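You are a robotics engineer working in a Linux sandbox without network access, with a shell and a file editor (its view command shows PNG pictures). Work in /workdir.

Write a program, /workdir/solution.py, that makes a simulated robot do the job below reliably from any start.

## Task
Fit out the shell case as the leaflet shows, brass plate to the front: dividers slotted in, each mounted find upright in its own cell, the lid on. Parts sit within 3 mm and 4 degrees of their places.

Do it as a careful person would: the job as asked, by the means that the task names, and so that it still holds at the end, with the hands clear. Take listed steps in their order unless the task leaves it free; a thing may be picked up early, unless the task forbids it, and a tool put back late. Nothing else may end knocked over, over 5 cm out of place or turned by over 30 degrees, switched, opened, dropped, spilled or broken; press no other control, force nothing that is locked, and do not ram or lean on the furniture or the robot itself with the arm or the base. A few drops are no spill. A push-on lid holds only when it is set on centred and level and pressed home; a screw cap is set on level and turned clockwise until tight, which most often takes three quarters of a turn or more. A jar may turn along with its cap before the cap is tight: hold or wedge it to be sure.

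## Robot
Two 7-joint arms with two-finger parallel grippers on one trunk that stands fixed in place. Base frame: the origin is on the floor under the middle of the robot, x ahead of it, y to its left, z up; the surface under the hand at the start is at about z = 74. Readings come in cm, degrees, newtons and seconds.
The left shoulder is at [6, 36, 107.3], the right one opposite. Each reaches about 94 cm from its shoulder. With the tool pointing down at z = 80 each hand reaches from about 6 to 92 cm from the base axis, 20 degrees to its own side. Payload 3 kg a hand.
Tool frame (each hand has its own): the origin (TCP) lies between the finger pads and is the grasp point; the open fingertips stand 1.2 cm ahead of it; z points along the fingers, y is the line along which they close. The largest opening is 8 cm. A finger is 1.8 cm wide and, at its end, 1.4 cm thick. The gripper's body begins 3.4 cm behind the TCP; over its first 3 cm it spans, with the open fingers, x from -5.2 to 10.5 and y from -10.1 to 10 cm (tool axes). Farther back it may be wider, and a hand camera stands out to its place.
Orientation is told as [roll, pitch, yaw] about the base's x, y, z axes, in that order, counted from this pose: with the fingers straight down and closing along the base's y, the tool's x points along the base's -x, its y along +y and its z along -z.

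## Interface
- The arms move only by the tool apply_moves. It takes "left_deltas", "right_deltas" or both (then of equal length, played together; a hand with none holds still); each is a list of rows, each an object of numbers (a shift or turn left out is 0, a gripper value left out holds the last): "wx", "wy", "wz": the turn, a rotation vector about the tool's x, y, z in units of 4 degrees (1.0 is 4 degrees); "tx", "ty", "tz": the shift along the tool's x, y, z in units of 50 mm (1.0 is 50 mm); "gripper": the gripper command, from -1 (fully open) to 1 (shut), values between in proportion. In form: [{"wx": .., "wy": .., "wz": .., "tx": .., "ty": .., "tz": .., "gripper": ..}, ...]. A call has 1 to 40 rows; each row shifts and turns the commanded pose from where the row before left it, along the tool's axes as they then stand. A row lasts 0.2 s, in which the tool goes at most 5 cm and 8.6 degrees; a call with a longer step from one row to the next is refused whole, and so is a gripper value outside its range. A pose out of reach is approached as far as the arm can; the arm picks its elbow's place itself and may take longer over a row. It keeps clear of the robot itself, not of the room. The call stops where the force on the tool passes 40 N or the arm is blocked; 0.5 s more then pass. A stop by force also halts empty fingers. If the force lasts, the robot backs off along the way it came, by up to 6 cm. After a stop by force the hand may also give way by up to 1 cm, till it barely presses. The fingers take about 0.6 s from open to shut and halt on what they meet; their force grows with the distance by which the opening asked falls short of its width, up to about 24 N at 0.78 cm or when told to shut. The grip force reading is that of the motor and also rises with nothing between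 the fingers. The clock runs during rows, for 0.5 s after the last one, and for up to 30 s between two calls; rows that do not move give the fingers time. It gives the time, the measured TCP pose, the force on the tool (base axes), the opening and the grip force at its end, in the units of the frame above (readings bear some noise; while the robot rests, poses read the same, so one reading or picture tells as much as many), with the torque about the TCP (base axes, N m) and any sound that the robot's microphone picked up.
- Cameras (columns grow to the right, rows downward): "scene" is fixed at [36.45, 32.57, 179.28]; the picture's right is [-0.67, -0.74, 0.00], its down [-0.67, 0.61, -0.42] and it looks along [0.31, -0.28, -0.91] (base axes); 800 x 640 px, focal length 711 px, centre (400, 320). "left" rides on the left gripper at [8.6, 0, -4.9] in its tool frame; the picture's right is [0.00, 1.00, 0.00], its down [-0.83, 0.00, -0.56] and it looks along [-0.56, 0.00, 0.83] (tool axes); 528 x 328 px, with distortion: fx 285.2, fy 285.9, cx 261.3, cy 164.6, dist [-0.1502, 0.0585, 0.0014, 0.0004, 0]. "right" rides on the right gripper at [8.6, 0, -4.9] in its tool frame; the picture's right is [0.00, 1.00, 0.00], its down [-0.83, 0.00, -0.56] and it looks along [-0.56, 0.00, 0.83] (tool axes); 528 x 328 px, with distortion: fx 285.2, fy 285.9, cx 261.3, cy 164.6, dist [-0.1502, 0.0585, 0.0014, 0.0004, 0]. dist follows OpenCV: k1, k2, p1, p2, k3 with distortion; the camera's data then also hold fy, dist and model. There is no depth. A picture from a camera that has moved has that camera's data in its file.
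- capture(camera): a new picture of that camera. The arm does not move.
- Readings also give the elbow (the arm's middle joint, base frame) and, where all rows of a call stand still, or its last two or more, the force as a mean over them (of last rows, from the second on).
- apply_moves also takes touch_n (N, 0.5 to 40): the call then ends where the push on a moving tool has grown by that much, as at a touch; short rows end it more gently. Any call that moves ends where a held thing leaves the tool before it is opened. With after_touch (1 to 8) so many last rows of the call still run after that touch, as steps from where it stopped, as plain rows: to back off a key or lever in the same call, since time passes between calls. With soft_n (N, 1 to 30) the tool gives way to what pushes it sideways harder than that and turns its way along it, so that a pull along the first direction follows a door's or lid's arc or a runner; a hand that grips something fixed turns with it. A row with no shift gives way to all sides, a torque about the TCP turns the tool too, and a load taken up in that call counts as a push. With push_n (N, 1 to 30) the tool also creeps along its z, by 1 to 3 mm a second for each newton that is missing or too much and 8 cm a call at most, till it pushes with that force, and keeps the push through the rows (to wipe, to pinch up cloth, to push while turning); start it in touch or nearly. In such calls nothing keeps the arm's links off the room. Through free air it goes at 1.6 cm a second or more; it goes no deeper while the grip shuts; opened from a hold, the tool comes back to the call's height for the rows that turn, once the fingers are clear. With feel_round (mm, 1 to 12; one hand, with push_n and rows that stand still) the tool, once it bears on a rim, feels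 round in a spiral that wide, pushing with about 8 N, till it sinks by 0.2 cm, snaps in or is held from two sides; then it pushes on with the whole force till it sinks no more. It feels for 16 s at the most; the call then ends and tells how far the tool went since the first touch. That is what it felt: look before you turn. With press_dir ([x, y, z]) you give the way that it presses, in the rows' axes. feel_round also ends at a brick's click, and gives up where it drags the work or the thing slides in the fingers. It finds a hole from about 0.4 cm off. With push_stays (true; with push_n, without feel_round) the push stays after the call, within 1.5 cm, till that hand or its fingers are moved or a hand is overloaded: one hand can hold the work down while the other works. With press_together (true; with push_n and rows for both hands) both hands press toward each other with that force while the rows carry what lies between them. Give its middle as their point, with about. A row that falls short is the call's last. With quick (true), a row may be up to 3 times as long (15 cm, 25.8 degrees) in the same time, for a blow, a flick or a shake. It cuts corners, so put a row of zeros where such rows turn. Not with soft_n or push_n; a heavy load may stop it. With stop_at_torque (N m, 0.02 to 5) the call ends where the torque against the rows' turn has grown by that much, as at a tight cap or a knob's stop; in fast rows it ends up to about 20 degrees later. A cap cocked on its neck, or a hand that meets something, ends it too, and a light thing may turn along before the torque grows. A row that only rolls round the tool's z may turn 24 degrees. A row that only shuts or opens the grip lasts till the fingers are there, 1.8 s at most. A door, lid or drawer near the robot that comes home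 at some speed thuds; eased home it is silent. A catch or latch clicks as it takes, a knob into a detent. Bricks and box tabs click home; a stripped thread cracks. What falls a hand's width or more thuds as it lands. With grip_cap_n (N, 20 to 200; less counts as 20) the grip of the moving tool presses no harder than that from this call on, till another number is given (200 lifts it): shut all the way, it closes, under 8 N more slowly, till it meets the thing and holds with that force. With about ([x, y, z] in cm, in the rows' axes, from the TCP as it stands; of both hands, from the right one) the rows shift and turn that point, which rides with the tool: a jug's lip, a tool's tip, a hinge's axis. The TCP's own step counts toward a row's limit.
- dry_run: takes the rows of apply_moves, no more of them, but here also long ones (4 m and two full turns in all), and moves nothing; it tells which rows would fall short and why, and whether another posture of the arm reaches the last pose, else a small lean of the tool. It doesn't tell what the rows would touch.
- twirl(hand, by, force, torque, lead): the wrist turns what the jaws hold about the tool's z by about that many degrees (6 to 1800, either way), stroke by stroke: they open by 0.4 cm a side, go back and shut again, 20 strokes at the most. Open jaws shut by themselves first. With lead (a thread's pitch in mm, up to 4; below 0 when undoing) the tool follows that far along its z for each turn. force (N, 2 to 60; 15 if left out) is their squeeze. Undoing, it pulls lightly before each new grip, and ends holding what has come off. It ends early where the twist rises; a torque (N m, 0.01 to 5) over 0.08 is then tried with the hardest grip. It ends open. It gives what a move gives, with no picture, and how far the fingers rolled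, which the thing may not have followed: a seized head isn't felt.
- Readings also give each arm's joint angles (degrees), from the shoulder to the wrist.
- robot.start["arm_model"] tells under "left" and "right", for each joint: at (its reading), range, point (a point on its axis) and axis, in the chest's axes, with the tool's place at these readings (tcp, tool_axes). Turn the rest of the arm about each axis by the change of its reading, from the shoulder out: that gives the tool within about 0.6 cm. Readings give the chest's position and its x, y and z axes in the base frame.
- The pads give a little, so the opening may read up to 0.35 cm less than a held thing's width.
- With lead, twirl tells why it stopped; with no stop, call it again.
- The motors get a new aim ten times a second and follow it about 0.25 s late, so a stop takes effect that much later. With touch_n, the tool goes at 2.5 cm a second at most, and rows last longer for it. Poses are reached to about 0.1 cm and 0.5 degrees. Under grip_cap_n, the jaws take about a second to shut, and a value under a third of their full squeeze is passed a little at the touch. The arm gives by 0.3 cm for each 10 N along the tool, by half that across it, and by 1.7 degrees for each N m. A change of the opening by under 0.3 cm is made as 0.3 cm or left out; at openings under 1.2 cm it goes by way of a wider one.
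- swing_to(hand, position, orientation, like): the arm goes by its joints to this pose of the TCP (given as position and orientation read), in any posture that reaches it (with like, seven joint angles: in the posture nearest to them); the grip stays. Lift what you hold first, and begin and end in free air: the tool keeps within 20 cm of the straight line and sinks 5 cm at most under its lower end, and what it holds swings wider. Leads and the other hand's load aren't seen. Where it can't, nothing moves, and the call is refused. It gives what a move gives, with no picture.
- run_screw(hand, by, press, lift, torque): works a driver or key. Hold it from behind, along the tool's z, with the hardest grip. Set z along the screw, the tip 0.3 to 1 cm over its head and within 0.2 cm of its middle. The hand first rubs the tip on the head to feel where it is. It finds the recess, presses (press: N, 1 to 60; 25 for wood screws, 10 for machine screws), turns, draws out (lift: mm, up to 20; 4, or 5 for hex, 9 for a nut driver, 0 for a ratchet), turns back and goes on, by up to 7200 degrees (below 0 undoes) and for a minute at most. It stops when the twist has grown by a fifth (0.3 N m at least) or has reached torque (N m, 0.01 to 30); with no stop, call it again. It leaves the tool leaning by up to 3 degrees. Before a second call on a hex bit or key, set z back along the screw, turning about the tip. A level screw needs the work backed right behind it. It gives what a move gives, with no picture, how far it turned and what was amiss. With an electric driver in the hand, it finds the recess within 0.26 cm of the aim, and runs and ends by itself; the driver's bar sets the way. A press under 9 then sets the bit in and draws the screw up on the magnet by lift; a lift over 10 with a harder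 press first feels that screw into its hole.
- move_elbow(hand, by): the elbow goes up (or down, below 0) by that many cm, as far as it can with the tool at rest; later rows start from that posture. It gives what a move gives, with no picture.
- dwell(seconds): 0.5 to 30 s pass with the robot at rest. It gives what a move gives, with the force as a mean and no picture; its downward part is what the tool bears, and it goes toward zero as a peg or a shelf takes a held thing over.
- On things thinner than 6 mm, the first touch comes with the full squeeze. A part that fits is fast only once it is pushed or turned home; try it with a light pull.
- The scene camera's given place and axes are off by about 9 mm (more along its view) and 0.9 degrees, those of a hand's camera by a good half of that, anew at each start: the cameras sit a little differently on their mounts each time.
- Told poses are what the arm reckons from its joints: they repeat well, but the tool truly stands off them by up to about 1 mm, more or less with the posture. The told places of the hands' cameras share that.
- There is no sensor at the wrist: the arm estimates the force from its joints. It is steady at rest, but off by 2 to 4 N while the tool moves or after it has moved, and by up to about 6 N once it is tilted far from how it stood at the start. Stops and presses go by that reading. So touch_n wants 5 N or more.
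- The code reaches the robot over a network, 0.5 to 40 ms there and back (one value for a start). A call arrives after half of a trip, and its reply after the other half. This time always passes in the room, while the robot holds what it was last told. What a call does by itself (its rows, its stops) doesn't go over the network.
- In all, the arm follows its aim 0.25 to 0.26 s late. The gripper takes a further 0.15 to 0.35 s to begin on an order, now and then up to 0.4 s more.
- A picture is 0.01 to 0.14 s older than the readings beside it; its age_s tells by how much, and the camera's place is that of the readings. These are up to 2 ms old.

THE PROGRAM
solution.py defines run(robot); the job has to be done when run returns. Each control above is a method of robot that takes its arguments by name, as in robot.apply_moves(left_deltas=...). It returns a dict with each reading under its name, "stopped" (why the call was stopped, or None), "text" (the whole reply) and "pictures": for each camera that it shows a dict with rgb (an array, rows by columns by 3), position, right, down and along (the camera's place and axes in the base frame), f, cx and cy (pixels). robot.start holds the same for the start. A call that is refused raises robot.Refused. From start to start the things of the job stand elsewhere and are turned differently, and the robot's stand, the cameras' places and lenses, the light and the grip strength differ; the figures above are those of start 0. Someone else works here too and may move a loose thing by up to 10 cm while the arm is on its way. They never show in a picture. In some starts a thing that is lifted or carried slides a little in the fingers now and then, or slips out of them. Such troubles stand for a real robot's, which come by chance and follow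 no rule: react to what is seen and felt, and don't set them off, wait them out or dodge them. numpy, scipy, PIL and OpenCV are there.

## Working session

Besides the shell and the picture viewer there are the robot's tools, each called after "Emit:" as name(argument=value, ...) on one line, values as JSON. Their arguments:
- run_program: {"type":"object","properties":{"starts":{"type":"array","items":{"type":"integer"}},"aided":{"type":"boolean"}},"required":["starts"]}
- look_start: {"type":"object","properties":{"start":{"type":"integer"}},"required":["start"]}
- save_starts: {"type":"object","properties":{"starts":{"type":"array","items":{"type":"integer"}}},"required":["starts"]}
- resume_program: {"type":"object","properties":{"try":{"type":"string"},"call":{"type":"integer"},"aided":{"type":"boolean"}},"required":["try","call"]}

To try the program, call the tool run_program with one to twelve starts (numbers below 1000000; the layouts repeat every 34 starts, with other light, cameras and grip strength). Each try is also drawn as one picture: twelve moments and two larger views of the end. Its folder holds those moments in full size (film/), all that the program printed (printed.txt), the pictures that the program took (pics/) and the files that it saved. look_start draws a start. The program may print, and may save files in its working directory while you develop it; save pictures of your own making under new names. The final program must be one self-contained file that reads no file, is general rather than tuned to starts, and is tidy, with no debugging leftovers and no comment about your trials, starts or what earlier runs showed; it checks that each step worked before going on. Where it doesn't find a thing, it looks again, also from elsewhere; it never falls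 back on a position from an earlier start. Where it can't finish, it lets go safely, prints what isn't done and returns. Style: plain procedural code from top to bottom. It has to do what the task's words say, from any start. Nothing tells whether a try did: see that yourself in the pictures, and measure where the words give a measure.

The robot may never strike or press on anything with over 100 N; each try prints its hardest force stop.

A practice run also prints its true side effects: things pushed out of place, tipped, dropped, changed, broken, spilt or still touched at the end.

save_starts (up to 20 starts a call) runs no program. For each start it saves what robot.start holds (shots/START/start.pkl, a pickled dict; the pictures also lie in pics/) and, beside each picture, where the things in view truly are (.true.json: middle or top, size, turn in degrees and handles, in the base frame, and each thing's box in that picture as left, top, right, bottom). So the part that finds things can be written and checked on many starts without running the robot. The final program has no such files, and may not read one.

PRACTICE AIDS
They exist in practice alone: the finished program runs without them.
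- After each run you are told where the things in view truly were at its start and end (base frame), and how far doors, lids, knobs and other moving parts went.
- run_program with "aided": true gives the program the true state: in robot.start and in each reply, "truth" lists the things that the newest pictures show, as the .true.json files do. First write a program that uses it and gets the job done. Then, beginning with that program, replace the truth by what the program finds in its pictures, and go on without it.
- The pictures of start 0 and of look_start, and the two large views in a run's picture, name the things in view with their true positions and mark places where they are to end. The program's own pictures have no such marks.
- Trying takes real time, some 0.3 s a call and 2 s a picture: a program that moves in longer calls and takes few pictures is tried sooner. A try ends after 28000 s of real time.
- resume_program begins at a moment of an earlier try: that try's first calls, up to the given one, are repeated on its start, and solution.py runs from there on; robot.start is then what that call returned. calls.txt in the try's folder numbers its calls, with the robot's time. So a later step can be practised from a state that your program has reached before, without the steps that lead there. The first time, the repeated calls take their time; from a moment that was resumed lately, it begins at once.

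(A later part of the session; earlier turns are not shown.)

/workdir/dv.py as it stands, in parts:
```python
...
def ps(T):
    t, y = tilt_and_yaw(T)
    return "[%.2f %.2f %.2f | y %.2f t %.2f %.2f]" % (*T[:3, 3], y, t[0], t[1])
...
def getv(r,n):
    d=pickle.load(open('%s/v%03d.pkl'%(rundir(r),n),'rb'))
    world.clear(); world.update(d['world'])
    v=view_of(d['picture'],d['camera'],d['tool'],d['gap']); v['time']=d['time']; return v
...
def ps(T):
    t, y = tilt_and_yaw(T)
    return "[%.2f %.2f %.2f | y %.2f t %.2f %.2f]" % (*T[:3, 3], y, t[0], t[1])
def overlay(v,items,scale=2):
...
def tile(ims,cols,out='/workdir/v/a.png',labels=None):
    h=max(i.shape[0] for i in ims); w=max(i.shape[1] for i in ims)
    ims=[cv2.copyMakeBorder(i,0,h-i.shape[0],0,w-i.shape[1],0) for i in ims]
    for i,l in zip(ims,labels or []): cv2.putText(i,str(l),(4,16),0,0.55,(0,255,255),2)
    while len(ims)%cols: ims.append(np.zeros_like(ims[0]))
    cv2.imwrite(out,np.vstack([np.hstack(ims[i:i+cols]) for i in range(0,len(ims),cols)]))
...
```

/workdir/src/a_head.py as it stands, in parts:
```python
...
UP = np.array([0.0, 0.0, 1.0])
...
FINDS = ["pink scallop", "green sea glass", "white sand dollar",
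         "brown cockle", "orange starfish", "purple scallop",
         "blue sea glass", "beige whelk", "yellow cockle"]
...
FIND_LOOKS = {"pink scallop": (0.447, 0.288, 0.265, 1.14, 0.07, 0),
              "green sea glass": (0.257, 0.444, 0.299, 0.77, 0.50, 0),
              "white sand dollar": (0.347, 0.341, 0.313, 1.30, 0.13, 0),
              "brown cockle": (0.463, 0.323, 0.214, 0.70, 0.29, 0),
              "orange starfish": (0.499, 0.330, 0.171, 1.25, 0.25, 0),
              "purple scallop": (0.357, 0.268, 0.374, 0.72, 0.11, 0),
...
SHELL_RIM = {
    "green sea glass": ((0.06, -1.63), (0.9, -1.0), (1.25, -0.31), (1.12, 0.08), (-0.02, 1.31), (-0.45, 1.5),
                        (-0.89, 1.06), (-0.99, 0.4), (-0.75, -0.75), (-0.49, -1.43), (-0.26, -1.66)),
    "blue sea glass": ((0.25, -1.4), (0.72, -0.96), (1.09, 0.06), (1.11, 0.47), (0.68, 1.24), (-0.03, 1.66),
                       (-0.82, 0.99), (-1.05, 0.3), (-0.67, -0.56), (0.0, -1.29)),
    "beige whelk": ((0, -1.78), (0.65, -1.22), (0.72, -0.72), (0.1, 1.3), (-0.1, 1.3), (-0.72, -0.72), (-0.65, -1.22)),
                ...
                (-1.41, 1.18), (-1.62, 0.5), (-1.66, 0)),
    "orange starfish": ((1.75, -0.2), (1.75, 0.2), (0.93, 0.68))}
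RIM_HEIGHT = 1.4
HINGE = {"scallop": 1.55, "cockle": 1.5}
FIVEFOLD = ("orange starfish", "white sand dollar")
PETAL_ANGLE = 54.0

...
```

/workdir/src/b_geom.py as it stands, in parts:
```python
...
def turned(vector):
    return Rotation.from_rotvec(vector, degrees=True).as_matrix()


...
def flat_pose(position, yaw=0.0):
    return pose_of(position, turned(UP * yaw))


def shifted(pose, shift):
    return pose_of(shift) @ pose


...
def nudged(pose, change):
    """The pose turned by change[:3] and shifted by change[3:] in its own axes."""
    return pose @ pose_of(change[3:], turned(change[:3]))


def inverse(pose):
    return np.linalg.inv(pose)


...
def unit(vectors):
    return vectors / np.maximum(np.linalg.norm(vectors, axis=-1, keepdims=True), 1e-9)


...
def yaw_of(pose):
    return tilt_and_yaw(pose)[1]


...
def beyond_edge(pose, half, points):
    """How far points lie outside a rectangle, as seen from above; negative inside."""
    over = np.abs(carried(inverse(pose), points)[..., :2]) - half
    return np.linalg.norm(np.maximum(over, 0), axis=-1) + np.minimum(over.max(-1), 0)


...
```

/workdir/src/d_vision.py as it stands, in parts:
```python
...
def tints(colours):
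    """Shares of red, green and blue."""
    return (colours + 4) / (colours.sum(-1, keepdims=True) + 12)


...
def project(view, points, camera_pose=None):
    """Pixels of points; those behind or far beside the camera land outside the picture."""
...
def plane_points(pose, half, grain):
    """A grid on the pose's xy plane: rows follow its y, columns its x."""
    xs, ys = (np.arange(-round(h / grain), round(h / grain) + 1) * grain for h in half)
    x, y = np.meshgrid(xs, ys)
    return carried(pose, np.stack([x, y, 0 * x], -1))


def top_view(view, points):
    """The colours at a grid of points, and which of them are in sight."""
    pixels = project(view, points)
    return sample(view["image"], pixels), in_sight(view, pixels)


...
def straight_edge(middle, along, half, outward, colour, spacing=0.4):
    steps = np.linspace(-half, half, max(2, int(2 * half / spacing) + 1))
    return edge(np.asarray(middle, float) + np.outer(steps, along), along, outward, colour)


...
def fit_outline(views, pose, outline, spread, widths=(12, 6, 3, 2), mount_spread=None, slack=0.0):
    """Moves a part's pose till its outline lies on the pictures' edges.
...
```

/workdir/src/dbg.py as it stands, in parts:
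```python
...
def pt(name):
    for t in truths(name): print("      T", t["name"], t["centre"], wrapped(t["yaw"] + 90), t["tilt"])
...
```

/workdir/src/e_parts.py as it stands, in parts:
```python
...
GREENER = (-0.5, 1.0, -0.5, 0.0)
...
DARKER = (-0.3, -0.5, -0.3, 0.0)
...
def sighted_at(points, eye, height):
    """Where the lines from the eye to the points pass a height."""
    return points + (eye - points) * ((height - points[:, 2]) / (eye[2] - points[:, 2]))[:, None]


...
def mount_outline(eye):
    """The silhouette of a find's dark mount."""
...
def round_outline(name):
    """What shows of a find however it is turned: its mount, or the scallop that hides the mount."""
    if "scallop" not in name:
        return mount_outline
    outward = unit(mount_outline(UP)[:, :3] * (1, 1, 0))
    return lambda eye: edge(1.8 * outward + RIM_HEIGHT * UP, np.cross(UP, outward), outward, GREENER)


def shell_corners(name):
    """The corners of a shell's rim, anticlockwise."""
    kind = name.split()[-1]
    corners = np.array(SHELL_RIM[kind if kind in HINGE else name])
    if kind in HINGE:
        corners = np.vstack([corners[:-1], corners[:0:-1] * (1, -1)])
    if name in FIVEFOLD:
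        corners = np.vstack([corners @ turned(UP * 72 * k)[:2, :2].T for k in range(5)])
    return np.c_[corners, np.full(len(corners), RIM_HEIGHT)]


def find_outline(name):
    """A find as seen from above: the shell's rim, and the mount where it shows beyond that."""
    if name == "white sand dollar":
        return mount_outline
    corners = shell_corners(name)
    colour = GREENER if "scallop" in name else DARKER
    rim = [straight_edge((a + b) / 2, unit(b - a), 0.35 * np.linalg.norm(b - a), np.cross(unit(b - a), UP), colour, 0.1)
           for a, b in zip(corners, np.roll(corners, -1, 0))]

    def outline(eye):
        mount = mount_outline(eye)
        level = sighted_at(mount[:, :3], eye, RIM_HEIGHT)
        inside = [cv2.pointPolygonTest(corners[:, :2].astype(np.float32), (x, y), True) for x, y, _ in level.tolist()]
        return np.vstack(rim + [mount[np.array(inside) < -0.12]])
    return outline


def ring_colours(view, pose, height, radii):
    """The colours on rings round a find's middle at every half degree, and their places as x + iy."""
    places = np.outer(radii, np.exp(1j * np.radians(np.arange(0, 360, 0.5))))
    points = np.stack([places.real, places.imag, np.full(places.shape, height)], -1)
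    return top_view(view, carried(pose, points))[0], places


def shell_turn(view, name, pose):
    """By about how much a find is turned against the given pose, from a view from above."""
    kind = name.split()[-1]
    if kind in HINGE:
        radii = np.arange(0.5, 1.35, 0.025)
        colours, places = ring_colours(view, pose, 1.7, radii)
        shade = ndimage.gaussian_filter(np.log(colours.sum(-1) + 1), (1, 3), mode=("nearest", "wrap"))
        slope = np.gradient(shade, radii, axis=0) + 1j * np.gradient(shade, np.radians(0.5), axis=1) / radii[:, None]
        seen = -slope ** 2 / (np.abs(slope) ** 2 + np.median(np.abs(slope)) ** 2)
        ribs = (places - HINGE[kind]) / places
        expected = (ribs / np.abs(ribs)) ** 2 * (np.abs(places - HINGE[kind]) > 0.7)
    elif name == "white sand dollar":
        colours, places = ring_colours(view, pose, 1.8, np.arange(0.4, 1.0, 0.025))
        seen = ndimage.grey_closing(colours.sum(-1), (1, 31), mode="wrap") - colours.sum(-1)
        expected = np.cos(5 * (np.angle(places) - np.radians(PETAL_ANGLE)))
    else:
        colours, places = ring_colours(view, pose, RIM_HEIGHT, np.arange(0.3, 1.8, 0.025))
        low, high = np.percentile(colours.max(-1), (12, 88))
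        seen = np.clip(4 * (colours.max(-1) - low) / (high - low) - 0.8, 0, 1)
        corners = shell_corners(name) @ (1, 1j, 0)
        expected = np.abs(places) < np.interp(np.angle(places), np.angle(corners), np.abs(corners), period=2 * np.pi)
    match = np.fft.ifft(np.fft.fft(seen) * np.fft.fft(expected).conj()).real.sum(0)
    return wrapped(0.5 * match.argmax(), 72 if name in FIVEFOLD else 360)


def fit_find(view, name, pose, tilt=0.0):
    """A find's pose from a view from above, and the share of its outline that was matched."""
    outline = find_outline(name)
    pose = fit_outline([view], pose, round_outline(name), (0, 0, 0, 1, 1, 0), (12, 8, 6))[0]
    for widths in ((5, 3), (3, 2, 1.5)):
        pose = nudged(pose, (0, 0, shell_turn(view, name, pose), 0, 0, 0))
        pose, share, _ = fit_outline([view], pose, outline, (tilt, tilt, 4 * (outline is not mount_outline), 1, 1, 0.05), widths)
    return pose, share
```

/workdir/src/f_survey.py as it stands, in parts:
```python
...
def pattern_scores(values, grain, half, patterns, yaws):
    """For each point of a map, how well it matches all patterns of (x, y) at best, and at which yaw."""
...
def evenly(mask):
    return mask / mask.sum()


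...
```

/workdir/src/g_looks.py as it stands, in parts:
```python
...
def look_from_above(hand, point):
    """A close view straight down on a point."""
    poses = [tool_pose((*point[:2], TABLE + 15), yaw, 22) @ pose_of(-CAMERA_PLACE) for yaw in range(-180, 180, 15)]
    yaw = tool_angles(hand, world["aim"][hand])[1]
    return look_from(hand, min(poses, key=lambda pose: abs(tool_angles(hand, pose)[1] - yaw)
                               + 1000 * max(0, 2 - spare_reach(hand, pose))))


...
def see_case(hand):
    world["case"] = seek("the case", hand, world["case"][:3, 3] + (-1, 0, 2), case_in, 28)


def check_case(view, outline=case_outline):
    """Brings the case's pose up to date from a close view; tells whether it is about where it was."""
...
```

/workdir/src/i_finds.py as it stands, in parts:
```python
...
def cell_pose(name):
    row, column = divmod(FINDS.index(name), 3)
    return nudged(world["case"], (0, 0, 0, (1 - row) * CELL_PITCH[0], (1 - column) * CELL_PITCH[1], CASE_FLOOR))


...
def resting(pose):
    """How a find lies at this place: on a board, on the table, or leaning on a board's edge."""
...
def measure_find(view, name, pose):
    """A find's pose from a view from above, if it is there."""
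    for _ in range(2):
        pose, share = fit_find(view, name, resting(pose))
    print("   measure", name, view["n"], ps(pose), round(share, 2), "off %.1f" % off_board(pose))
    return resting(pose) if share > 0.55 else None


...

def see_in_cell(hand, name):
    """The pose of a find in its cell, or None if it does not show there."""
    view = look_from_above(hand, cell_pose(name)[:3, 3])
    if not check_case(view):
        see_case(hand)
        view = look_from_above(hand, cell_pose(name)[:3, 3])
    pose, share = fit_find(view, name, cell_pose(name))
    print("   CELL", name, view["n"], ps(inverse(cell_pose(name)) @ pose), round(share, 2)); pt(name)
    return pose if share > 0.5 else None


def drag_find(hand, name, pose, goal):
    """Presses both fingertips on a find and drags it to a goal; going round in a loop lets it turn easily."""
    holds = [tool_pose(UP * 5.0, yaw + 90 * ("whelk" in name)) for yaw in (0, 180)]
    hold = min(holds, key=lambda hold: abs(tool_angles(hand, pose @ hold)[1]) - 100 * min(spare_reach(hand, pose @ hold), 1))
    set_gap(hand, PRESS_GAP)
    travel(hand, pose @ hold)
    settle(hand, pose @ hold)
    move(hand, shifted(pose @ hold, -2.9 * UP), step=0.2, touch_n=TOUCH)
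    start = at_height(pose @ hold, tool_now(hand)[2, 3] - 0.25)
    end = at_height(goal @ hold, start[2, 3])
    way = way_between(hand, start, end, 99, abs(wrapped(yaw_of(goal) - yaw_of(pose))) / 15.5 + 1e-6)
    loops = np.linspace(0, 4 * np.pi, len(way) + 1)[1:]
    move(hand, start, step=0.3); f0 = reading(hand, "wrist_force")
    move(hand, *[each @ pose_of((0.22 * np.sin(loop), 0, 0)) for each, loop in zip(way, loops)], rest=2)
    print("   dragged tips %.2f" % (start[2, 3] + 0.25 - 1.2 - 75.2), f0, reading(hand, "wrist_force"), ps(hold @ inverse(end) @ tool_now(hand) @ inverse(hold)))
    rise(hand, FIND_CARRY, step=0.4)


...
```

View /workdir/start0/pics/000_scene.png

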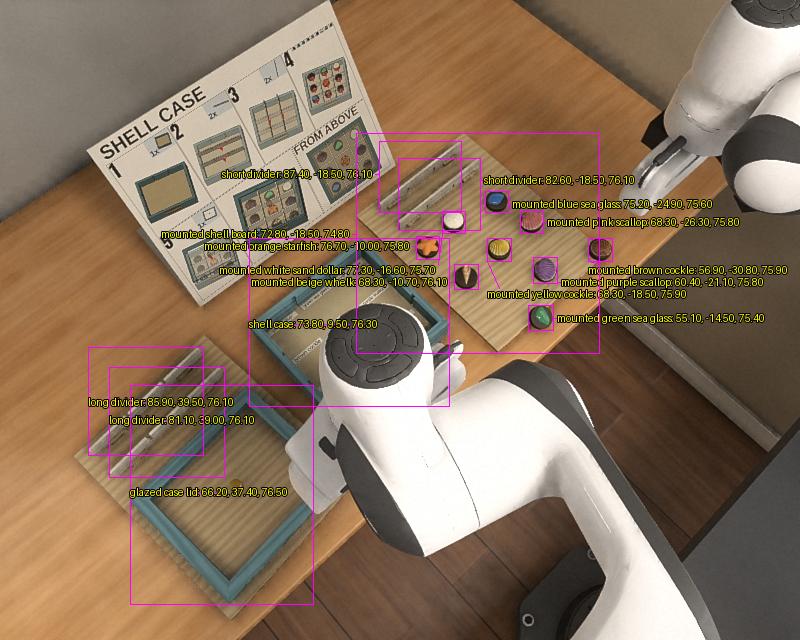

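```bash
cd /workdir; grep -E "place |CELL|T mounted|in cell|opened|relay" runs/028*/printed.txt | cut -c1-170; tail -30 runs/028*/printed.txt | cut -c1-200; ls runs/028*/ | head -70
```

```text
relay pink scallop right [57.15 -9.10 74.80 | y 0.44 t 0.00 0.00]
place pink scallop left merit 0.80 yaw 38
      T mounted pink scallop [71.2, 16.5, 80.5] 0.0 0
   in cell True [0.10 -0.01 -0.02 | y -0.02 t 0.02 0.14] [0.4, -0.4, -0.6] 3.65
   opened [0.09 -0.03 -0.03 | y -0.01 t 0.08 0.06] [-0.2, -0.4, -0.9] 3.89
   CELL pink scallop 6 [-0.06 0.00 -0.03 | y -2.21 t 0.00 0.00] 0.79
      T mounted pink scallop [71.4, 16.5, 76.2] -2.0 0
place green sea glass left merit 0.73 yaw -38
      T mounted green sea glass [71.4, 9.5, 80.2] 0.0 0
   in cell True [0.01 -0.04 0.03 | y 0.21 t -0.20 -0.10] [0.8, -0.2, -0.3] 3.56
   opened [-0.02 -0.03 0.06 | y 0.21 t -0.20 -0.10] [0.6, -0.5, -0.1] 3.87
   CELL green sea glass 10 [-0.12 -0.12 0.00 | y -152.85 t 0.00 0.00] 0.29
      T mounted green sea glass [71.1, 9.3, 76.0] -11.0 0
place white sand dollar right merit 0.71 yaw 142
      T mounted white sand dollar [71.5, 2.4, 80.5] 71.0 0
   in cell True [-0.01 -0.01 0.04 | y 0.16 t 0.00 0.00] [2.5, -1.6, 1.2] 3.56
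   opened [-0.00 0.00 -0.00 | y 0.16 t 0.00 0.00] [1.6, -1.2, 1.3] 3.87
   CELL white sand dollar 14 [-0.14 -0.15 0.00 | y 10.00 t 0.00 0.00] 0.35
      T mounted white sand dollar [71.1, 2.1, 76.1] 71.0 0
place brown cockle right merit 0.66 yaw 38
      T mounted brown cockle [65.3, 16.4, 80.7] -1.0 0
   in cell True [-0.00 -0.02 -0.05 | y -0.02 t -0.26 0.18] [1.6, -0.6, 2.2] 3.56
   opened [-0.00 -0.02 -0.04 | y -0.02 t -0.20 0.10] [1.8, -0.8, 1.5] 3.87
   CELL brown cockle 18 [0.34 -0.30 0.00 | y 16.02 t 0.00 0.00] 0.36
      T mounted brown cockle [65.2, 16.3, 76.3] -1.0 0
place orange starfish right merit 0.78 yaw 38
      T mounted orange starfish [65.4, 9.5, 80.6] -1.0 0
   in cell True [-0.02 0.12 -0.01 | y -0.33 t 0.08 0.06] [0.9, -1.7, 1.0] 3.56
   opened [-0.02 0.11 -0.02 | y 0.17 t 0.08 0.06] [1.0, -1.5, 1.4] 3.87
   CELL orange starfish 22 [-0.06 0.03 0.00 | y -0.86 t 0.00 0.00] 0.72
      T mounted orange starfish [65.1, 9.5, 76.2] -1.0 0
place purple scallop left merit 0.75 yaw -38
      T mounted purple scallop [65.0, 2.5, 80.5] 0.0 0
   in cell True [0.04 0.01 0.02 | y -0.04 t 0.10 -0.20] [-0.2, -1.1, 0.5] 3.72
   opened [0.06 -0.00 0.06 | y -0.04 t 0.10 -0.20] [0.3, -0.4, 0.5] 3.87
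   CELL purple scallop 26 [-0.14 -0.10 -0.03 | y 2.35 t 0.00 0.00] 0.64
      T mounted purple scallop [65.1, 2.4, 76.2] 1.0 0
place blue sea glass right merit 0.78 yaw 38
      T mounted blue sea glass [59.1, 16.6, 80.4] -1.0 0
   in cell True [0.01 -0.06 0.00 | y 0.35 t -0.14 0.02] [2.1, -1.0, 1.0] 3.56
   opened [0.01 -0.03 -0.04 | y 0.25 t -0.14 0.02] [1.6, -1.4, 0.7] 3.87
   CELL blue sea glass 30 [0.31 -0.02 -0.01 | y 169.66 t 0.00 0.00] 0.3
      T mounted blue sea glass [58.9, 16.4, 76.0] 0.0 0
place beige whelk right merit 0.75 yaw 142
      T mounted beige whelk [59.1, 9.4, 80.9] 1.0 0
   in cell True [0.05 -0.05 -0.04 | y -0.13 t 0.06 0.08] [1.0, -1.5, 2.2] 3.56
   opened [0.05 -0.05 -0.05 | y -0.13 t 0.06 0.08] [1.0, -1.7, 2.3] 3.87
   CELL beige whelk 34 [0.09 -0.18 -0.03 | y 0.86 t 0.00 0.00] 0.72
      T mounted beige whelk [59.1, 9.3, 76.5] 1.0 0
place yellow cockle right merit 0.78 yaw 142
      T mounted yellow cockle [59.2, 2.5, 80.6] 0.0 0
   in cell True [0.02 -0.02 -0.04 | y 0.04 t -0.22 0.05] [2.2, -1.7, 1.2] 3.56
   opened [0.02 -0.02 -0.03 | y 0.04 t -0.22 0.05] [1.9, -1.0, 1.9] 3.85
   CELL yellow cockle 38 [0.00 -0.06 -0.00 | y 0.21 t 0.00 0.00] 0.85
      T mounted yellow cockle [59.0, 2.3, 76.3] 1.0 0
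   check_case 29 [0.05 -0.06 0.00 | y 0.13 t 0.00 0.00] 0.83
      T mounted blue sea glass [59.1, 16.6, 80.4] -1.0 0
   in cell True [0.01 -0.06 0.00 | y 0.35 t -0.14 0.02] [2.1, -1.0, 1.0] 3.56
   opened [0.01 -0.03 -0.04 | y 0.25 t -0.14 0.02] [1.6, -1.4, 0.7] 3.87
   check_case 30 [-0.05 0.02 0.00 | y 0.20 t 0.00 0.00] 0.94
   CELL blue sea glass 30 [0.31 -0.02 -0.01 | y 169.66 t 0.00 0.00] 0.3
      T mounted blue sea glass [58.9, 16.4, 76.0] 0.0 0
   measure beige whelk 31 [63.62 -10.74 74.80 | y 45.86 t 0.00 0.00] 0.95 off -5.2
place beige whelk right merit 0.75 yaw 142
   hover 32 [0.06 0.00 0.00 | y -0.00 t 0.00 0.00] 0.56
   gripped right t=886 [63.64 -10.68 76.78 | y -172.30 t -0.13 0.18] F [2.0, -0.8, 1.7] gap 3.56 24.1  
   check_case 33 [0.03 -0.03 0.00 | y 0.03 t 0.00 0.00] 0.68
      T mounted beige whelk [59.1, 9.4, 80.9] 1.0 0
   in cell True [0.05 -0.05 -0.04 | y -0.13 t 0.06 0.08] [1.0, -1.5, 2.2] 3.56
   opened [0.05 -0.05 -0.05 | y -0.13 t 0.06 0.08] [1.0, -1.7, 2.3] 3.87
   check_case 34 [0.04 0.05 0.00 | y -0.02 t 0.00 0.00] 0.98
   CELL beige whelk 34 [0.09 -0.18 -0.03 | y 0.86 t 0.00 0.00] 0.72
      T mounted beige whelk [59.1, 9.3, 76.5] 1.0 0
   measure yellow cockle 35 [63.71 -18.51 74.75 | y -22.88 t 0.00 0.00] 1.0 off -12.5
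place yellow cockle right merit 0.78 yaw 142
   hover 36 [-0.03 -0.02 0.00 | y 0.00 t 0.00 0.00] 0.52
   gripped right t=926 [63.72 -18.52 76.79 | y 118.90 t 0.18 0.10] F [1.3, -1.5, 1.8] gap 3.56 23.6  
   check_case 37 [-0.07 -0.02 0.00 | y 0.02 t 0.00 0.00] 0.76
      T mounted yellow cockle [59.2, 2.5, 80.6] 0.0 0
   in cell True [0.02 -0.02 -0.04 | y 0.04 t -0.22 0.05] [2.2, -1.7, 1.2] 3.56
   opened [0.02 -0.02 -0.03 | y 0.04 t -0.22 0.05] [1.9, -1.0, 1.9] 3.85
   check_case 38 [0.04 -0.00 0.00 | y -0.04 t 0.00 0.00] 0.97
   CELL yellow cockle 38 [0.00 -0.06 -0.00 | y 0.21 t 0.00 0.00] 0.85
      T mounted yellow cockle [59.0, 2.3, 76.3] 1.0 0
MARK placed call 626 t=951
calls.txt
film
film.png
m_placed.pkl
pics
printed.txt
solution.py
v001.pkl
v002.pkl
v003.pkl
v004.pkl
v005.pkl
v006.pkl
v007.pkl
v008.pkl
v009.pkl
v010.pkl
v011.pkl
v012.pkl
v013.pkl
v014.pkl
v015.pkl
v016.pkl
v017.pkl
v018.pkl
v019.pkl
v020.pkl
v021.pkl
v022.pkl
v023.pkl
v024.pkl
v025.pkl
v026.pkl
v027.pkl
v028.pkl
v029.pkl
v030.pkl
v031.pkl
v032.pkl
v033.pkl
v034.pkl
v035.pkl
v036.pkl
v037.pkl
v038.pkl
```

```bash
cd /workdir; python3 dv.py 28 1 3 6 10 14 18 22 26 30 34 38
```

```text
(no output)
```

View /workdir/v/a.png

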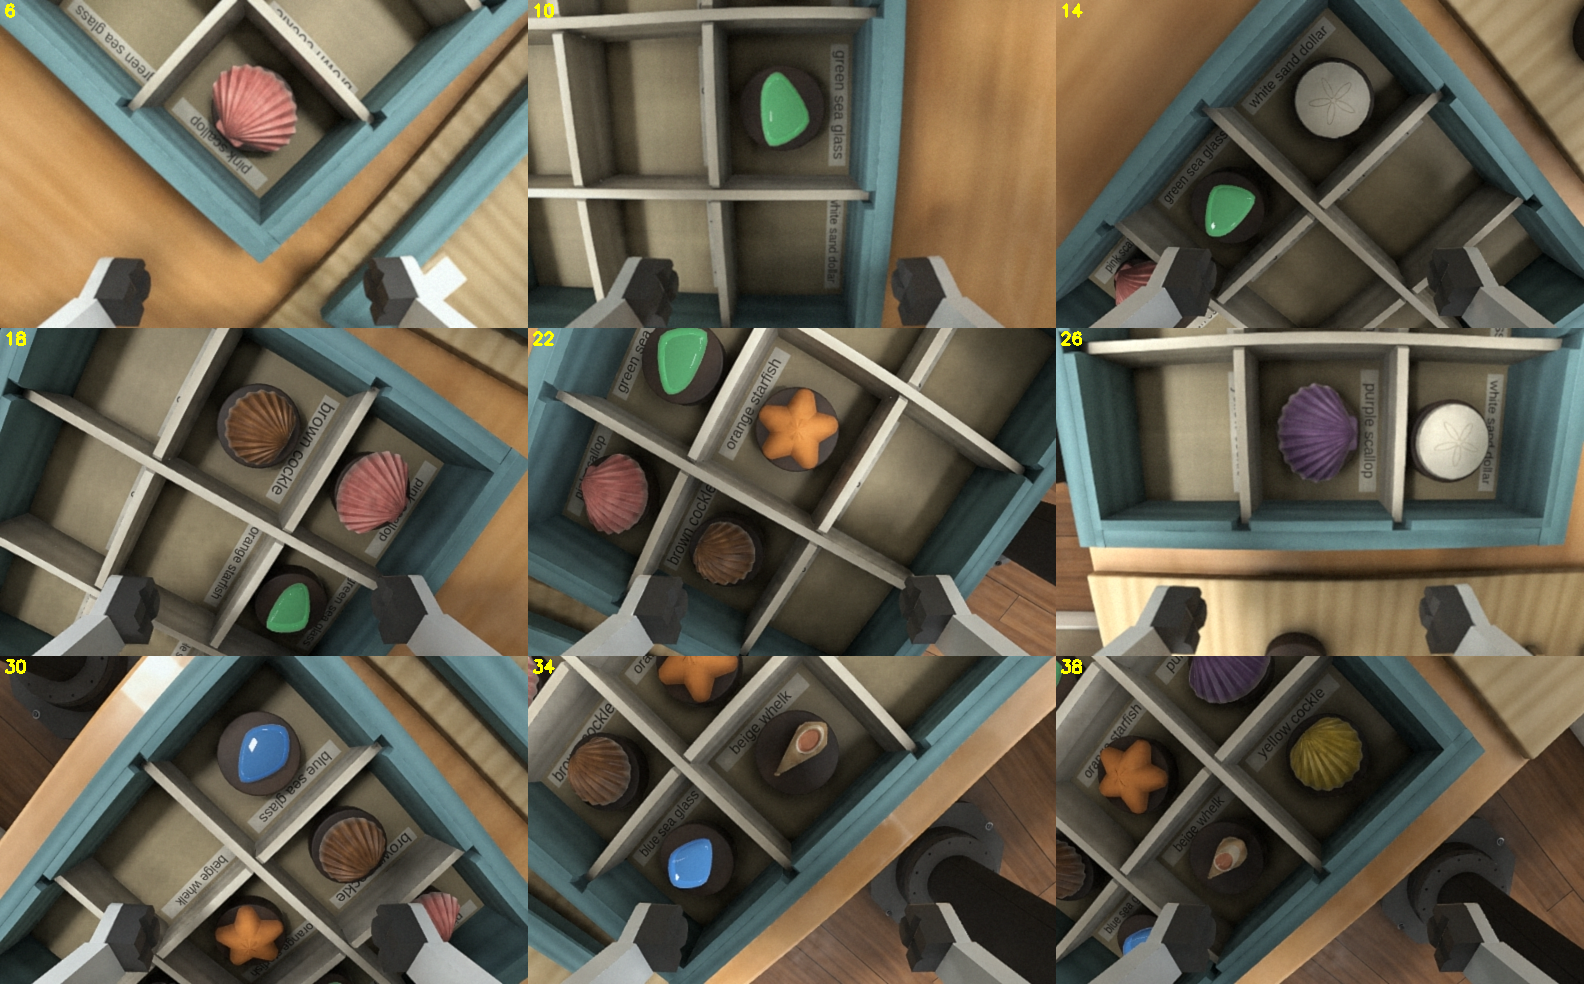

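```bash
cd /workdir; cat > t25.py <<'EOF'
from dv import *
ims=[];ims2=[]
for n,name in zip((6,10,14,18,22,26,30,34,38),FINDS):
    v=getv(28,n)
    c=cell_pose(name)
    P=plane_points(shifted(c,UP*1.2),(3.2,3.4),0.025)
    col,seen=top_view(v,P)
    im=np.clip(col*1.6,0,255).astype(np.uint8)[:,:,::-1]
    ims.append(np.ascontiguousarray(im))
    t=tints(cv2.GaussianBlur(col,(0,0),1.5))
    g=np.clip(128+2500*(t[...,1]-0.5*t[...,0]-0.5*t[...,2]),0,255).astype(np.uint8)
    ims2.append(cv2.cvtColor(g,cv2.COLOR_GRAY2BGR))
    r=np.linalg.norm((P-c[:3,3])[...,:2],axis=-1)
    print(name, np.median(col[(r>1.55)&(r<1.7)],0), np.percentile(col[(r>2.2)&(r<2.5)],(15,50),axis=0).ravel(), np.median(col[r<0.6],0))
tile(ims[:5]+ims2[:5]+ims[5:]+[ims[0]*0]+ims2[5:],5)
EOF
python3 t25.py
```

```text
pink scallop [160.59 109.22 100.1 ] [ 32.69  28.92  20.07 118.98 111.56  90.19] [222.42 144.55 132.83]
green sea glass [43.71 39.16 33.93] [29.   25.14 17.8  59.08 54.79 42.63] [ 81.72 151.41  98.49]
white sand dollar [47.77 43.99 39.22] [20.04 17.33 11.59 49.61 45.56 34.83] [131.06 127.05 111.97]
brown cockle [66.81 57.15 48.2 ] [ 33.02  29.74  20.93 110.53 101.7   82.05] [110.48  75.35  48.98]
orange starfish [83.25 71.53 54.11] [ 36.29  31.72  22.25 100.07  92.25  74.94] [216.53 140.88  71.66]
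purple scallop [65.23 51.37 65.03] [38.21 34.15 24.08 63.55 58.75 45.15] [ 98.48  74.96 102.85]
blue sea glass [72.24 62.74 56.66] [ 29.69  26.6   18.96 115.13 106.04  85.64] [ 67.7  115.64 166.98]
beige whelk [43.47 37.18 32.33] [38.08 34.42 24.75 53.39 48.23 35.77] [106.27  86.71  62.2 ]
yellow cockle [22.18 19.03 14.8 ] [21.52 19.32 12.79 38.88 35.14 25.67] [101.57  84.41  33.33]
```

View /workdir/v/a.png

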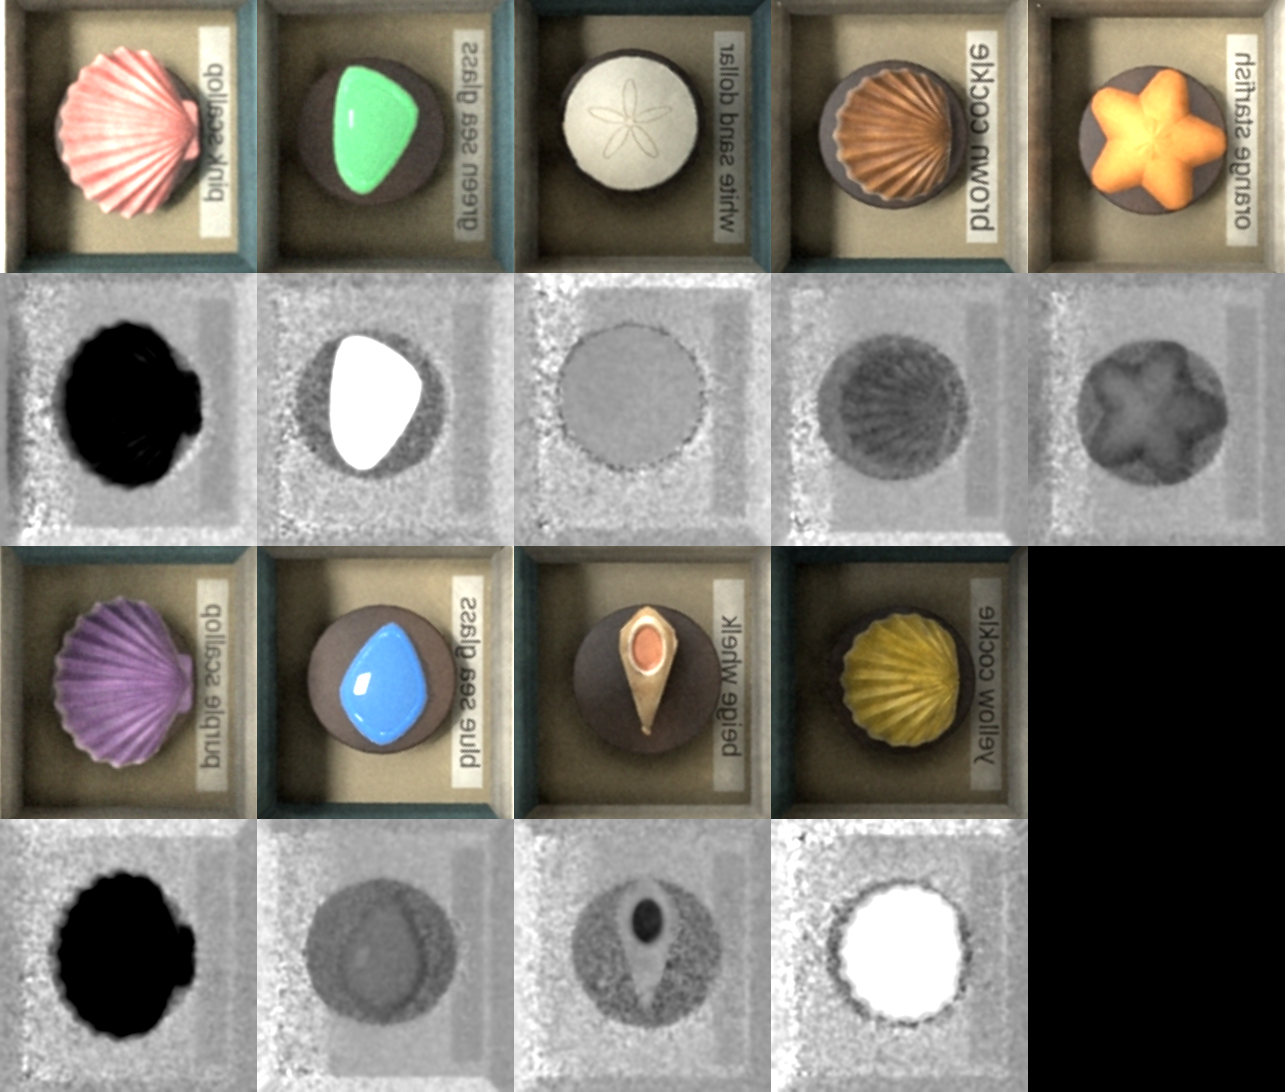

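```bash
cd /workdir; python3 - <<'EOF'
import re
p='src/e_parts.py'; s=open(p).read()
old=s[s.index('def shell_corners(name):'):s.index('def ring_colours(')]
new='''def shell_corners(name):
    """The corners of a shell's rim, anticlockwise."""
    kind = name.split()[-1]
    corners = np.array(SHELL_RIM[kind if kind in HINGE else name])
    if kind in HINGE:
        corners = np.vstack([corners[:-1], corners[:0:-1] * (1, -1)])
    if name in FIVEFOLD:
        corners = np.vstack([corners @ turned(UP * 72 * k)[:2, :2].T for k in range(5)])
    return np.c_[corners, np.full(len(corners), RIM_HEIGHT)]


def beyond_rim(name, places):
    """How far places, given as x + iy, lie outside a shell's rim, counted from its middle."""
    corners = shell_corners(name) @ (1, 1j, 0)
    return np.abs(places) - np.interp(np.angle(places), np.angle(corners), np.abs(corners), period=2 * np.pi)


def shell_outline(name):
    corners = shell_corners(name)
    colour = GREENER if "scallop" in name else DARKER
    rim = [straight_edge((a + b) / 2, unit(b - a), 0.35 * np.linalg.norm(b - a), np.cross(unit(b - a), UP), colour, 0.1)
           for a, b in zip(corners, np.roll(corners, -1, 0))]
    return lambda eye: np.vstack(rim)


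def find_outline(name):
    """A find as seen from above: the shell's rim, and the mount where it shows beyond that."""
    corners, rim = shell_corners(name)[:, :2].astype(np.float32), shell_outline(name)

    def outline(eye):
        mount = mount_outline(eye)
        level = sighted_at(mount[:, :3], eye, RIM_HEIGHT)
        inside = [cv2.pointPolygonTest(corners, (x, y), True) for x, y, _ in level.tolist()]
        return np.vstack([rim(eye), mount[np.array(inside) < -0.12]])
    return outline


'''
s=s.replace(old,new)
s=s.replace('''        corners = shell_corners(name) @ (1, 1j, 0)
        expected = np.abs(places) < np.interp(np.angle(places), np.angle(corners), np.abs(corners), period=2 * np.pi)
''','''        expected = beyond_rim(name, places) < 0
''')
old=s[s.index('def fit_find('):]
new='''def fit_find(view, name, pose, outline):
    """A find's pose from a view from above, and the share of its outline that was matched."""
    for widths in ((5, 3), (3, 2, 1.5)):
        pose = nudged(pose, (0, 0, shell_turn(view, name, pose), 0, 0, 0))
        pose, share, _ = fit_outline([view], pose, outline, (0, 0, 4 * ("dollar" not in name), 1, 1, 0.05), widths)
    return pose, share
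'''
s=s.replace(old,new)
open(p,'w').write(s)
p='src/a_head.py'; s=open(p).read()
s=s.replace('''    "orange starfish": ((1.75, -0.2), (1.75, 0.2), (0.93, 0.68))}''','''    "orange starfish": ((1.75, -0.2), (1.75, 0.2), (0.93, 0.68)),
    "white sand dollar": ((1.67, 0), (1.59, 0.52), (1.35, 0.98), (0.98, 1.35))}''')
open(p,'w').write(s)
p='src/i_finds.py'; s=open(p).read()
s=s.replace('''        pose, share = fit_find(view, name, resting(pose))
''','''        pose = fit_outline([view], resting(pose), round_outline(name), (0, 0, 0, 1, 1, 0), (12, 8, 6))[0]
        pose, share = fit_find(view, name, pose, find_outline(name))
''')
old=s[s.index('def see_in_cell('):s.index('def drag_find(')]
new='''def find_in_cell(view, name):
    """A find's pose in its cell, if the view shows it there; its mount is lost in the shade."""
    cell = cell_pose(name)
    points = plane_points(shifted(cell, UP * RIM_HEIGHT), (3.8, 4.2), 0.06)
    colours = top_view(view, points)[0]
    shade = -20 * tints(colours)[..., 1] if "scallop" in name else np.log(colours.max(-1) + 4)

    def rim(x, y):
        beyond = beyond_rim(name, x + 1j * y)
        return [evenly(np.abs(beyond + 0.2) < 0.17) - evenly(np.abs(beyond - 0.12) < 0.09)]

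    scores, _ = pattern_scores(shade, 0.06, 2.3, rim, range(0, 360, 6))
    scores[beyond_edge(cell, (1.2, 1.6), points) > 0] = -np.inf
    pose = flat_pose((*points.reshape(-1, 3)[scores.argmax(), :2], cell[2, 3]), yaw_of(cell))
    pose, share = fit_find(view, name, pose, shell_outline(name))
    print("   CELL", name, view.get("n"), ps(inverse(cell) @ pose), "score %.2f share %.2f" % (scores.max(), share))
    return pose if share > 0.5 else None


def see_in_cell(hand, name):
    """The pose of a find in its cell, or None if it does not show there."""
    view = look_from_above(hand, cell_pose(name)[:3, 3])
    if not check_case(view):
        see_case(hand)
        view = look_from_above(hand, cell_pose(name)[:3, 3])
    pose = find_in_cell(view, name); pt(name)
    return pose


'''
s=s.replace(old,new)
open(p,'w').write(s)
EOF
grep -n "fit_find" src/*.py t*.py e*.py | head -20
cat > t26.py <<'EOF'
from dv import *
import time
ims=[]
for n,name in zip((6,10,14,18,22,26,30,34,38),FINDS):
    v=getv(28,n); v['n']=n
    check_case(v)
    t=time.time()
    p=find_in_cell(v,name)
    if p is None: p=cell_pose(name)
    im=overlay(v,[(p,shell_outline(name))],3)
    c=(project(v,p[:3,3]+UP*1.4)*3).astype(int)
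    ims.append(im[max(c[1]-180,0):c[1]+180,c[0]-180:c[0]+180])
print(time.time()-t)
tile(ims,5)
EOF
python3 t26.py
```

```text
src/e_parts.py:186:def fit_find(view, name, pose, outline):
src/i_finds.py:35:        pose, share = fit_find(view, name, pose, find_outline(name))
src/i_finds.py:167:    pose, share = fit_find(view, name, pose, shell_outline(name))
e8.py:8:        set_gap(h,8); v=look_from_above(h,goal[:3,3]); P = world["aim"][h].copy(); pose,_=fit_find(v,name,goal)
e8.py:21:                v=look(h); new,share = fit_find(v, name, flat_pose([*exp[:2,3],75.2],yaw_of(pose)))
   check_case 6 [0.06 -0.08 0.00 | y -0.27 t 0.00 0.00] 0.98
   CELL pink scallop 6 [-0.05 0.00 -0.02 | y -1.96 t 0.00 0.00] score 0.88 share 0.89
   check_case 10 [-0.01 -0.04 0.00 | y -0.09 t 0.00 0.00] 1.0
   CELL green sea glass 10 [-0.36 -0.07 0.04 | y -10.05 t 0.00 0.00] score 0.97 share 0.86
   check_case 14 [0.05 -0.02 0.00 | y 0.05 t 0.00 0.00] 0.96
   CELL white sand dollar 14 [-0.35 -0.31 -0.09 | y -0.00 t 0.00 0.00] score 1.47 share 1.00
   check_case 18 [-0.03 0.02 0.00 | y -0.00 t 0.00 0.00] 0.96
   CELL brown cockle 18 [-0.51 -0.06 -0.01 | y -0.02 t 0.00 0.00] score 0.56 share 0.65
   check_case 22 [-0.01 0.08 0.00 | y -0.05 t 0.00 0.00] 0.98
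   CELL orange starfish 22 [-0.06 0.01 -0.00 | y -0.69 t 0.00 0.00] score 0.70 share 0.76
   check_case 26 [0.01 0.07 0.00 | y 0.08 t 0.00 0.00] 1.0
   CELL purple scallop 26 [-0.14 -0.10 -0.04 | y 2.31 t 0.00 0.00] score 1.02 share 0.68
   check_case 30 [-0.05 0.02 0.00 | y 0.20 t 0.00 0.00] 0.94
   CELL blue sea glass 30 [-0.02 -0.08 0.04 | y 0.29 t 0.00 0.00] score 0.74 share 1.00
   check_case 34 [0.04 0.05 0.00 | y -0.02 t 0.00 0.00] 0.98
   CELL beige whelk 34 [-0.38 -0.33 0.00 | y 33.94 t 0.00 0.00] score 0.52 share 0.28
   check_case 38 [0.04 -0.00 0.00 | y -0.04 t 0.00 0.00] 0.97
   CELL yellow cockle 38 [0.01 -0.06 0.02 | y 0.21 t 0.00 0.00] score 1.10 share 1.00
0.1196143627166748
```

View /workdir/v/a.png

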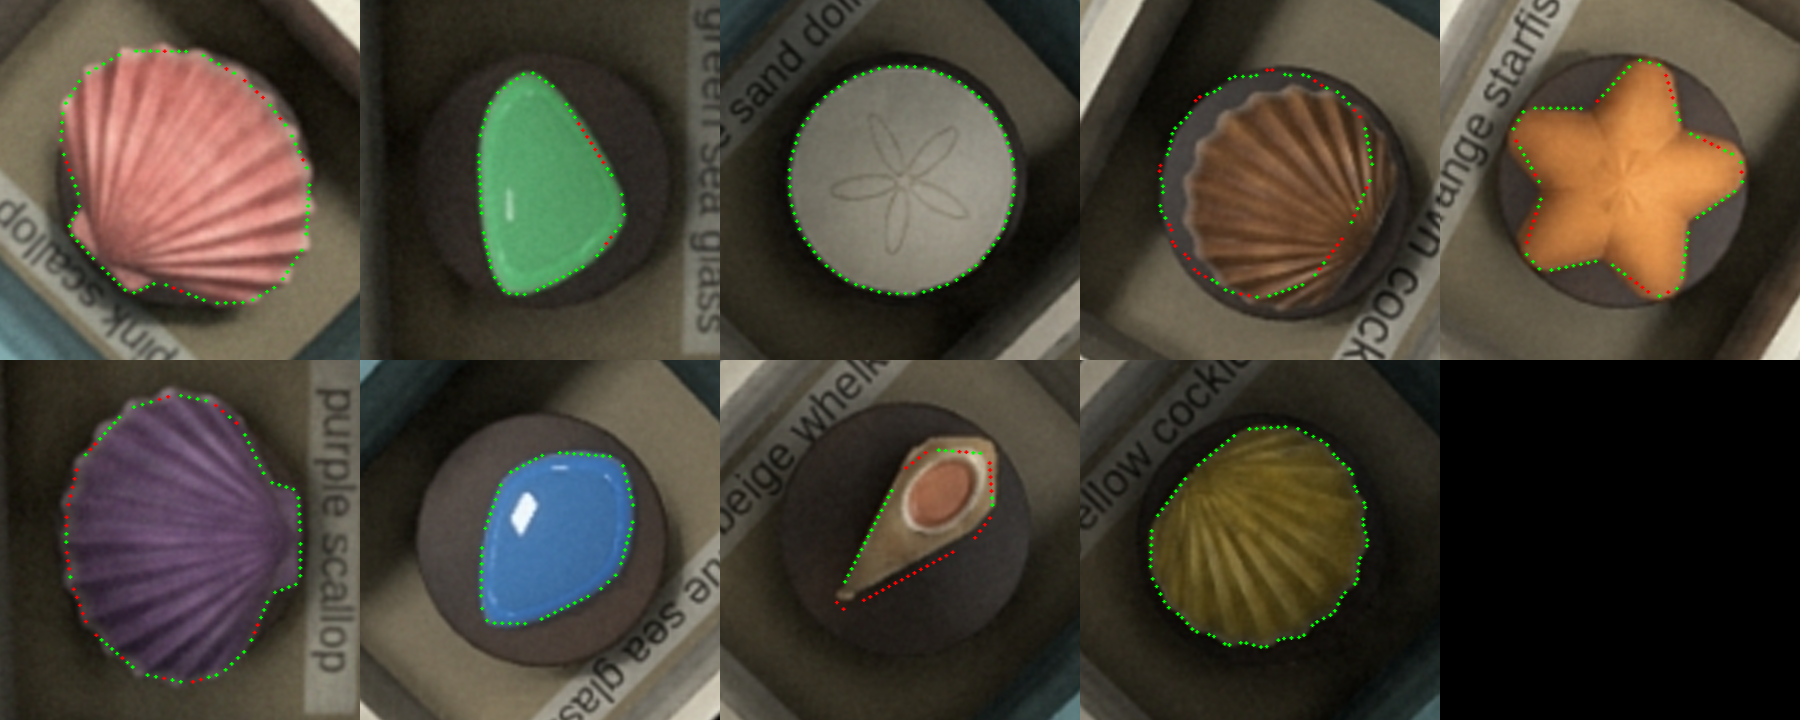

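```bash
cd /workdir; python3 - <<'EOF'
p='src/e_parts.py'; s=open(p).read()
s=s.replace('''    corners = shell_corners(name) @ (1, 1j, 0)
    return np.abs(places) - np.interp(np.angle(places), np.angle(corners), np.abs(corners), period=2 * np.pi)
''','''    corners = shell_corners(name) @ (1, 1j, 0)
    rim = np.linspace(corners, np.roll(corners, -1), 8, endpoint=False).ravel()
    return np.abs(places) - np.interp(np.angle(places), np.angle(rim), np.abs(rim), period=2 * np.pi)
''')
open(p,'w').write(s)
p='src/i_finds.py'; s=open(p).read()
s=s.replace('''    shade = -20 * tints(colours)[..., 1] if "scallop" in name else np.log(colours.max(-1) + 4)
''','''    likeness = (np.log(colours.max(-1) + 4) if name in PALE else
                -10 * np.linalg.norm(tints(colours) - FIND_LOOKS[name][:3], axis=-1))
''').replace("pattern_scores(shade, 0.06","pattern_scores(likeness, 0.06")
open(p,'w').write(s)
p='src/a_head.py'; s=open(p).read()
s=s.replace('''PETAL_ANGLE = 54.0''','''PALE = ("beige whelk", "white sand dollar")
PETAL_ANGLE = 54.0''')
open(p,'w').write(s)
EOF
python3 t26.py | grep CELL; ls runs; cat data.py | head -50; grep -l "shell_turn\|fit_find\|measure_find" t*.py
```

```text
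   CELL pink scallop 6 [-0.05 0.00 -0.02 | y -1.96 t 0.00 0.00] score 0.69 share 0.89
   CELL green sea glass 10 [-0.36 -0.07 0.04 | y -10.09 t 0.00 0.00] score 1.15 share 0.86
   CELL white sand dollar 14 [-0.35 -0.31 -0.09 | y -0.00 t 0.00 0.00] score 1.49 share 1.00
   CELL brown cockle 18 [-0.11 -0.07 0.03 | y -0.61 t 0.00 0.00] score 0.88 share 0.95
   CELL orange starfish 22 [-0.06 0.02 -0.00 | y -0.86 t 0.00 0.00] score 1.07 share 0.76
   CELL purple scallop 26 [-0.14 -0.10 -0.04 | y 2.31 t 0.00 0.00] score 0.84 share 0.68
   CELL blue sea glass 30 [-0.02 -0.08 0.04 | y 0.36 t 0.00 0.00] score 1.73 share 1.00
   CELL beige whelk 34 [0.09 -0.20 -0.01 | y 0.65 t 0.00 0.00] score 0.94 share 0.96
   CELL yellow cockle 38 [0.01 -0.06 0.02 | y 0.20 t 0.00 0.00] score 1.01 share 1.00
003_start1
004_start0
005_start0
006_start0
007_start0
008_start0
009_start1
009_start16
009_start22
009_start26
009_start30
009_start8
010_start16
011_start1
011_start26
011_start64
011_start8
012_start0
013_start0
014_start0
015_start0
016_start0
017_start0
018_start0
019_start0
020_start0
021_start0
022_start0
023_start0
024_start0
025_start0
026_start0
027_start0
028_start0
"""offline access to recorded views, white-balanced and with final calibration"""
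from dv import *
import dv, tr
FELT=np.array([170,157,122.])
RUNS=['runs/010_start16','runs/011_start1','runs/011_start8','runs/011_start64']
NAMES=["pink scallop","green sea glass","white sand dollar","brown cockle","orange starfish","purple scallop","blue sea glass","beige whelk","yellow cockle"]
_g={}
def gain_of(v,case):
    col,seen=top_view(v,plane_points(shifted(case,UP*1.2),(6,7),0.3)); g=FELT/np.median(col[seen],0); return (g/g.mean()).astype(np.float32)
def getw(r,n):
    if r not in _g:
        N=len(glob.glob(r+'/v*.pkl')); getv(r,N); case=world['case']; mount=dict(world['mount']); g={}
        for k in range(1,N+1):
            v=getv(r,k)
            if v['camera'] not in g:
                v['pose']=nudged(v['told'],mount[v['camera']]); c=case if v['camera']!='scene' else spot_frames(v)['case']
                g[v['camera']]=gain_of(v,c)
        _g[r]=g
    v=getv(r,n); v['image']=v['image']*_g[r][v['camera']]; return v
def views(prefix,runs=RUNS):
    for r in runs:
        for n in range(1,len(glob.glob(r+'/v*.pkl'))+1):
            getv(r,n)
            if prefix in world['tag']: yield r,n,getw(r,n)
def true_find(name,T=None):
    t=[x for x in (T or world['truth']) if name in x['name']]
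    return t[0] if t else None
def find_pose(t): return flat_pose(t['centre'][:2]+[t['centre'][2]-t['size'][2]/2],t['yaw']+90)
def shot(s):
    world.update(mount={c: np.zeros(6) for c in ("left", "right", "scene")}, gains={c: np.ones(3, np.float32) for c in ("left", "right", "scene")})
    v=view_of(tr.start(s)['pictures']['scene'],'scene'); T=tr.truth(s); f=spot_frames(v)
    S=sorted([t for t in T if 'short' in t['name']],key=lambda t:t['centre'][0])
    if 'case' not in f: return None,T
    c,sh,_=fit_outline([v],f['case'],case_outline,(0,0,3,2,2,0),(10,6,3,2))
    t=[x for x in T if x['name']=='shell case']
    if sh<0.6 or not t: return None,T
    if sh>0.85: v['image']*=gain_of(v,c)
    v['told']=v['pose']=flat_pose(t[0]['centre'][:2]+[74],0)@inverse(c)@v['pose']
    return v,T
```

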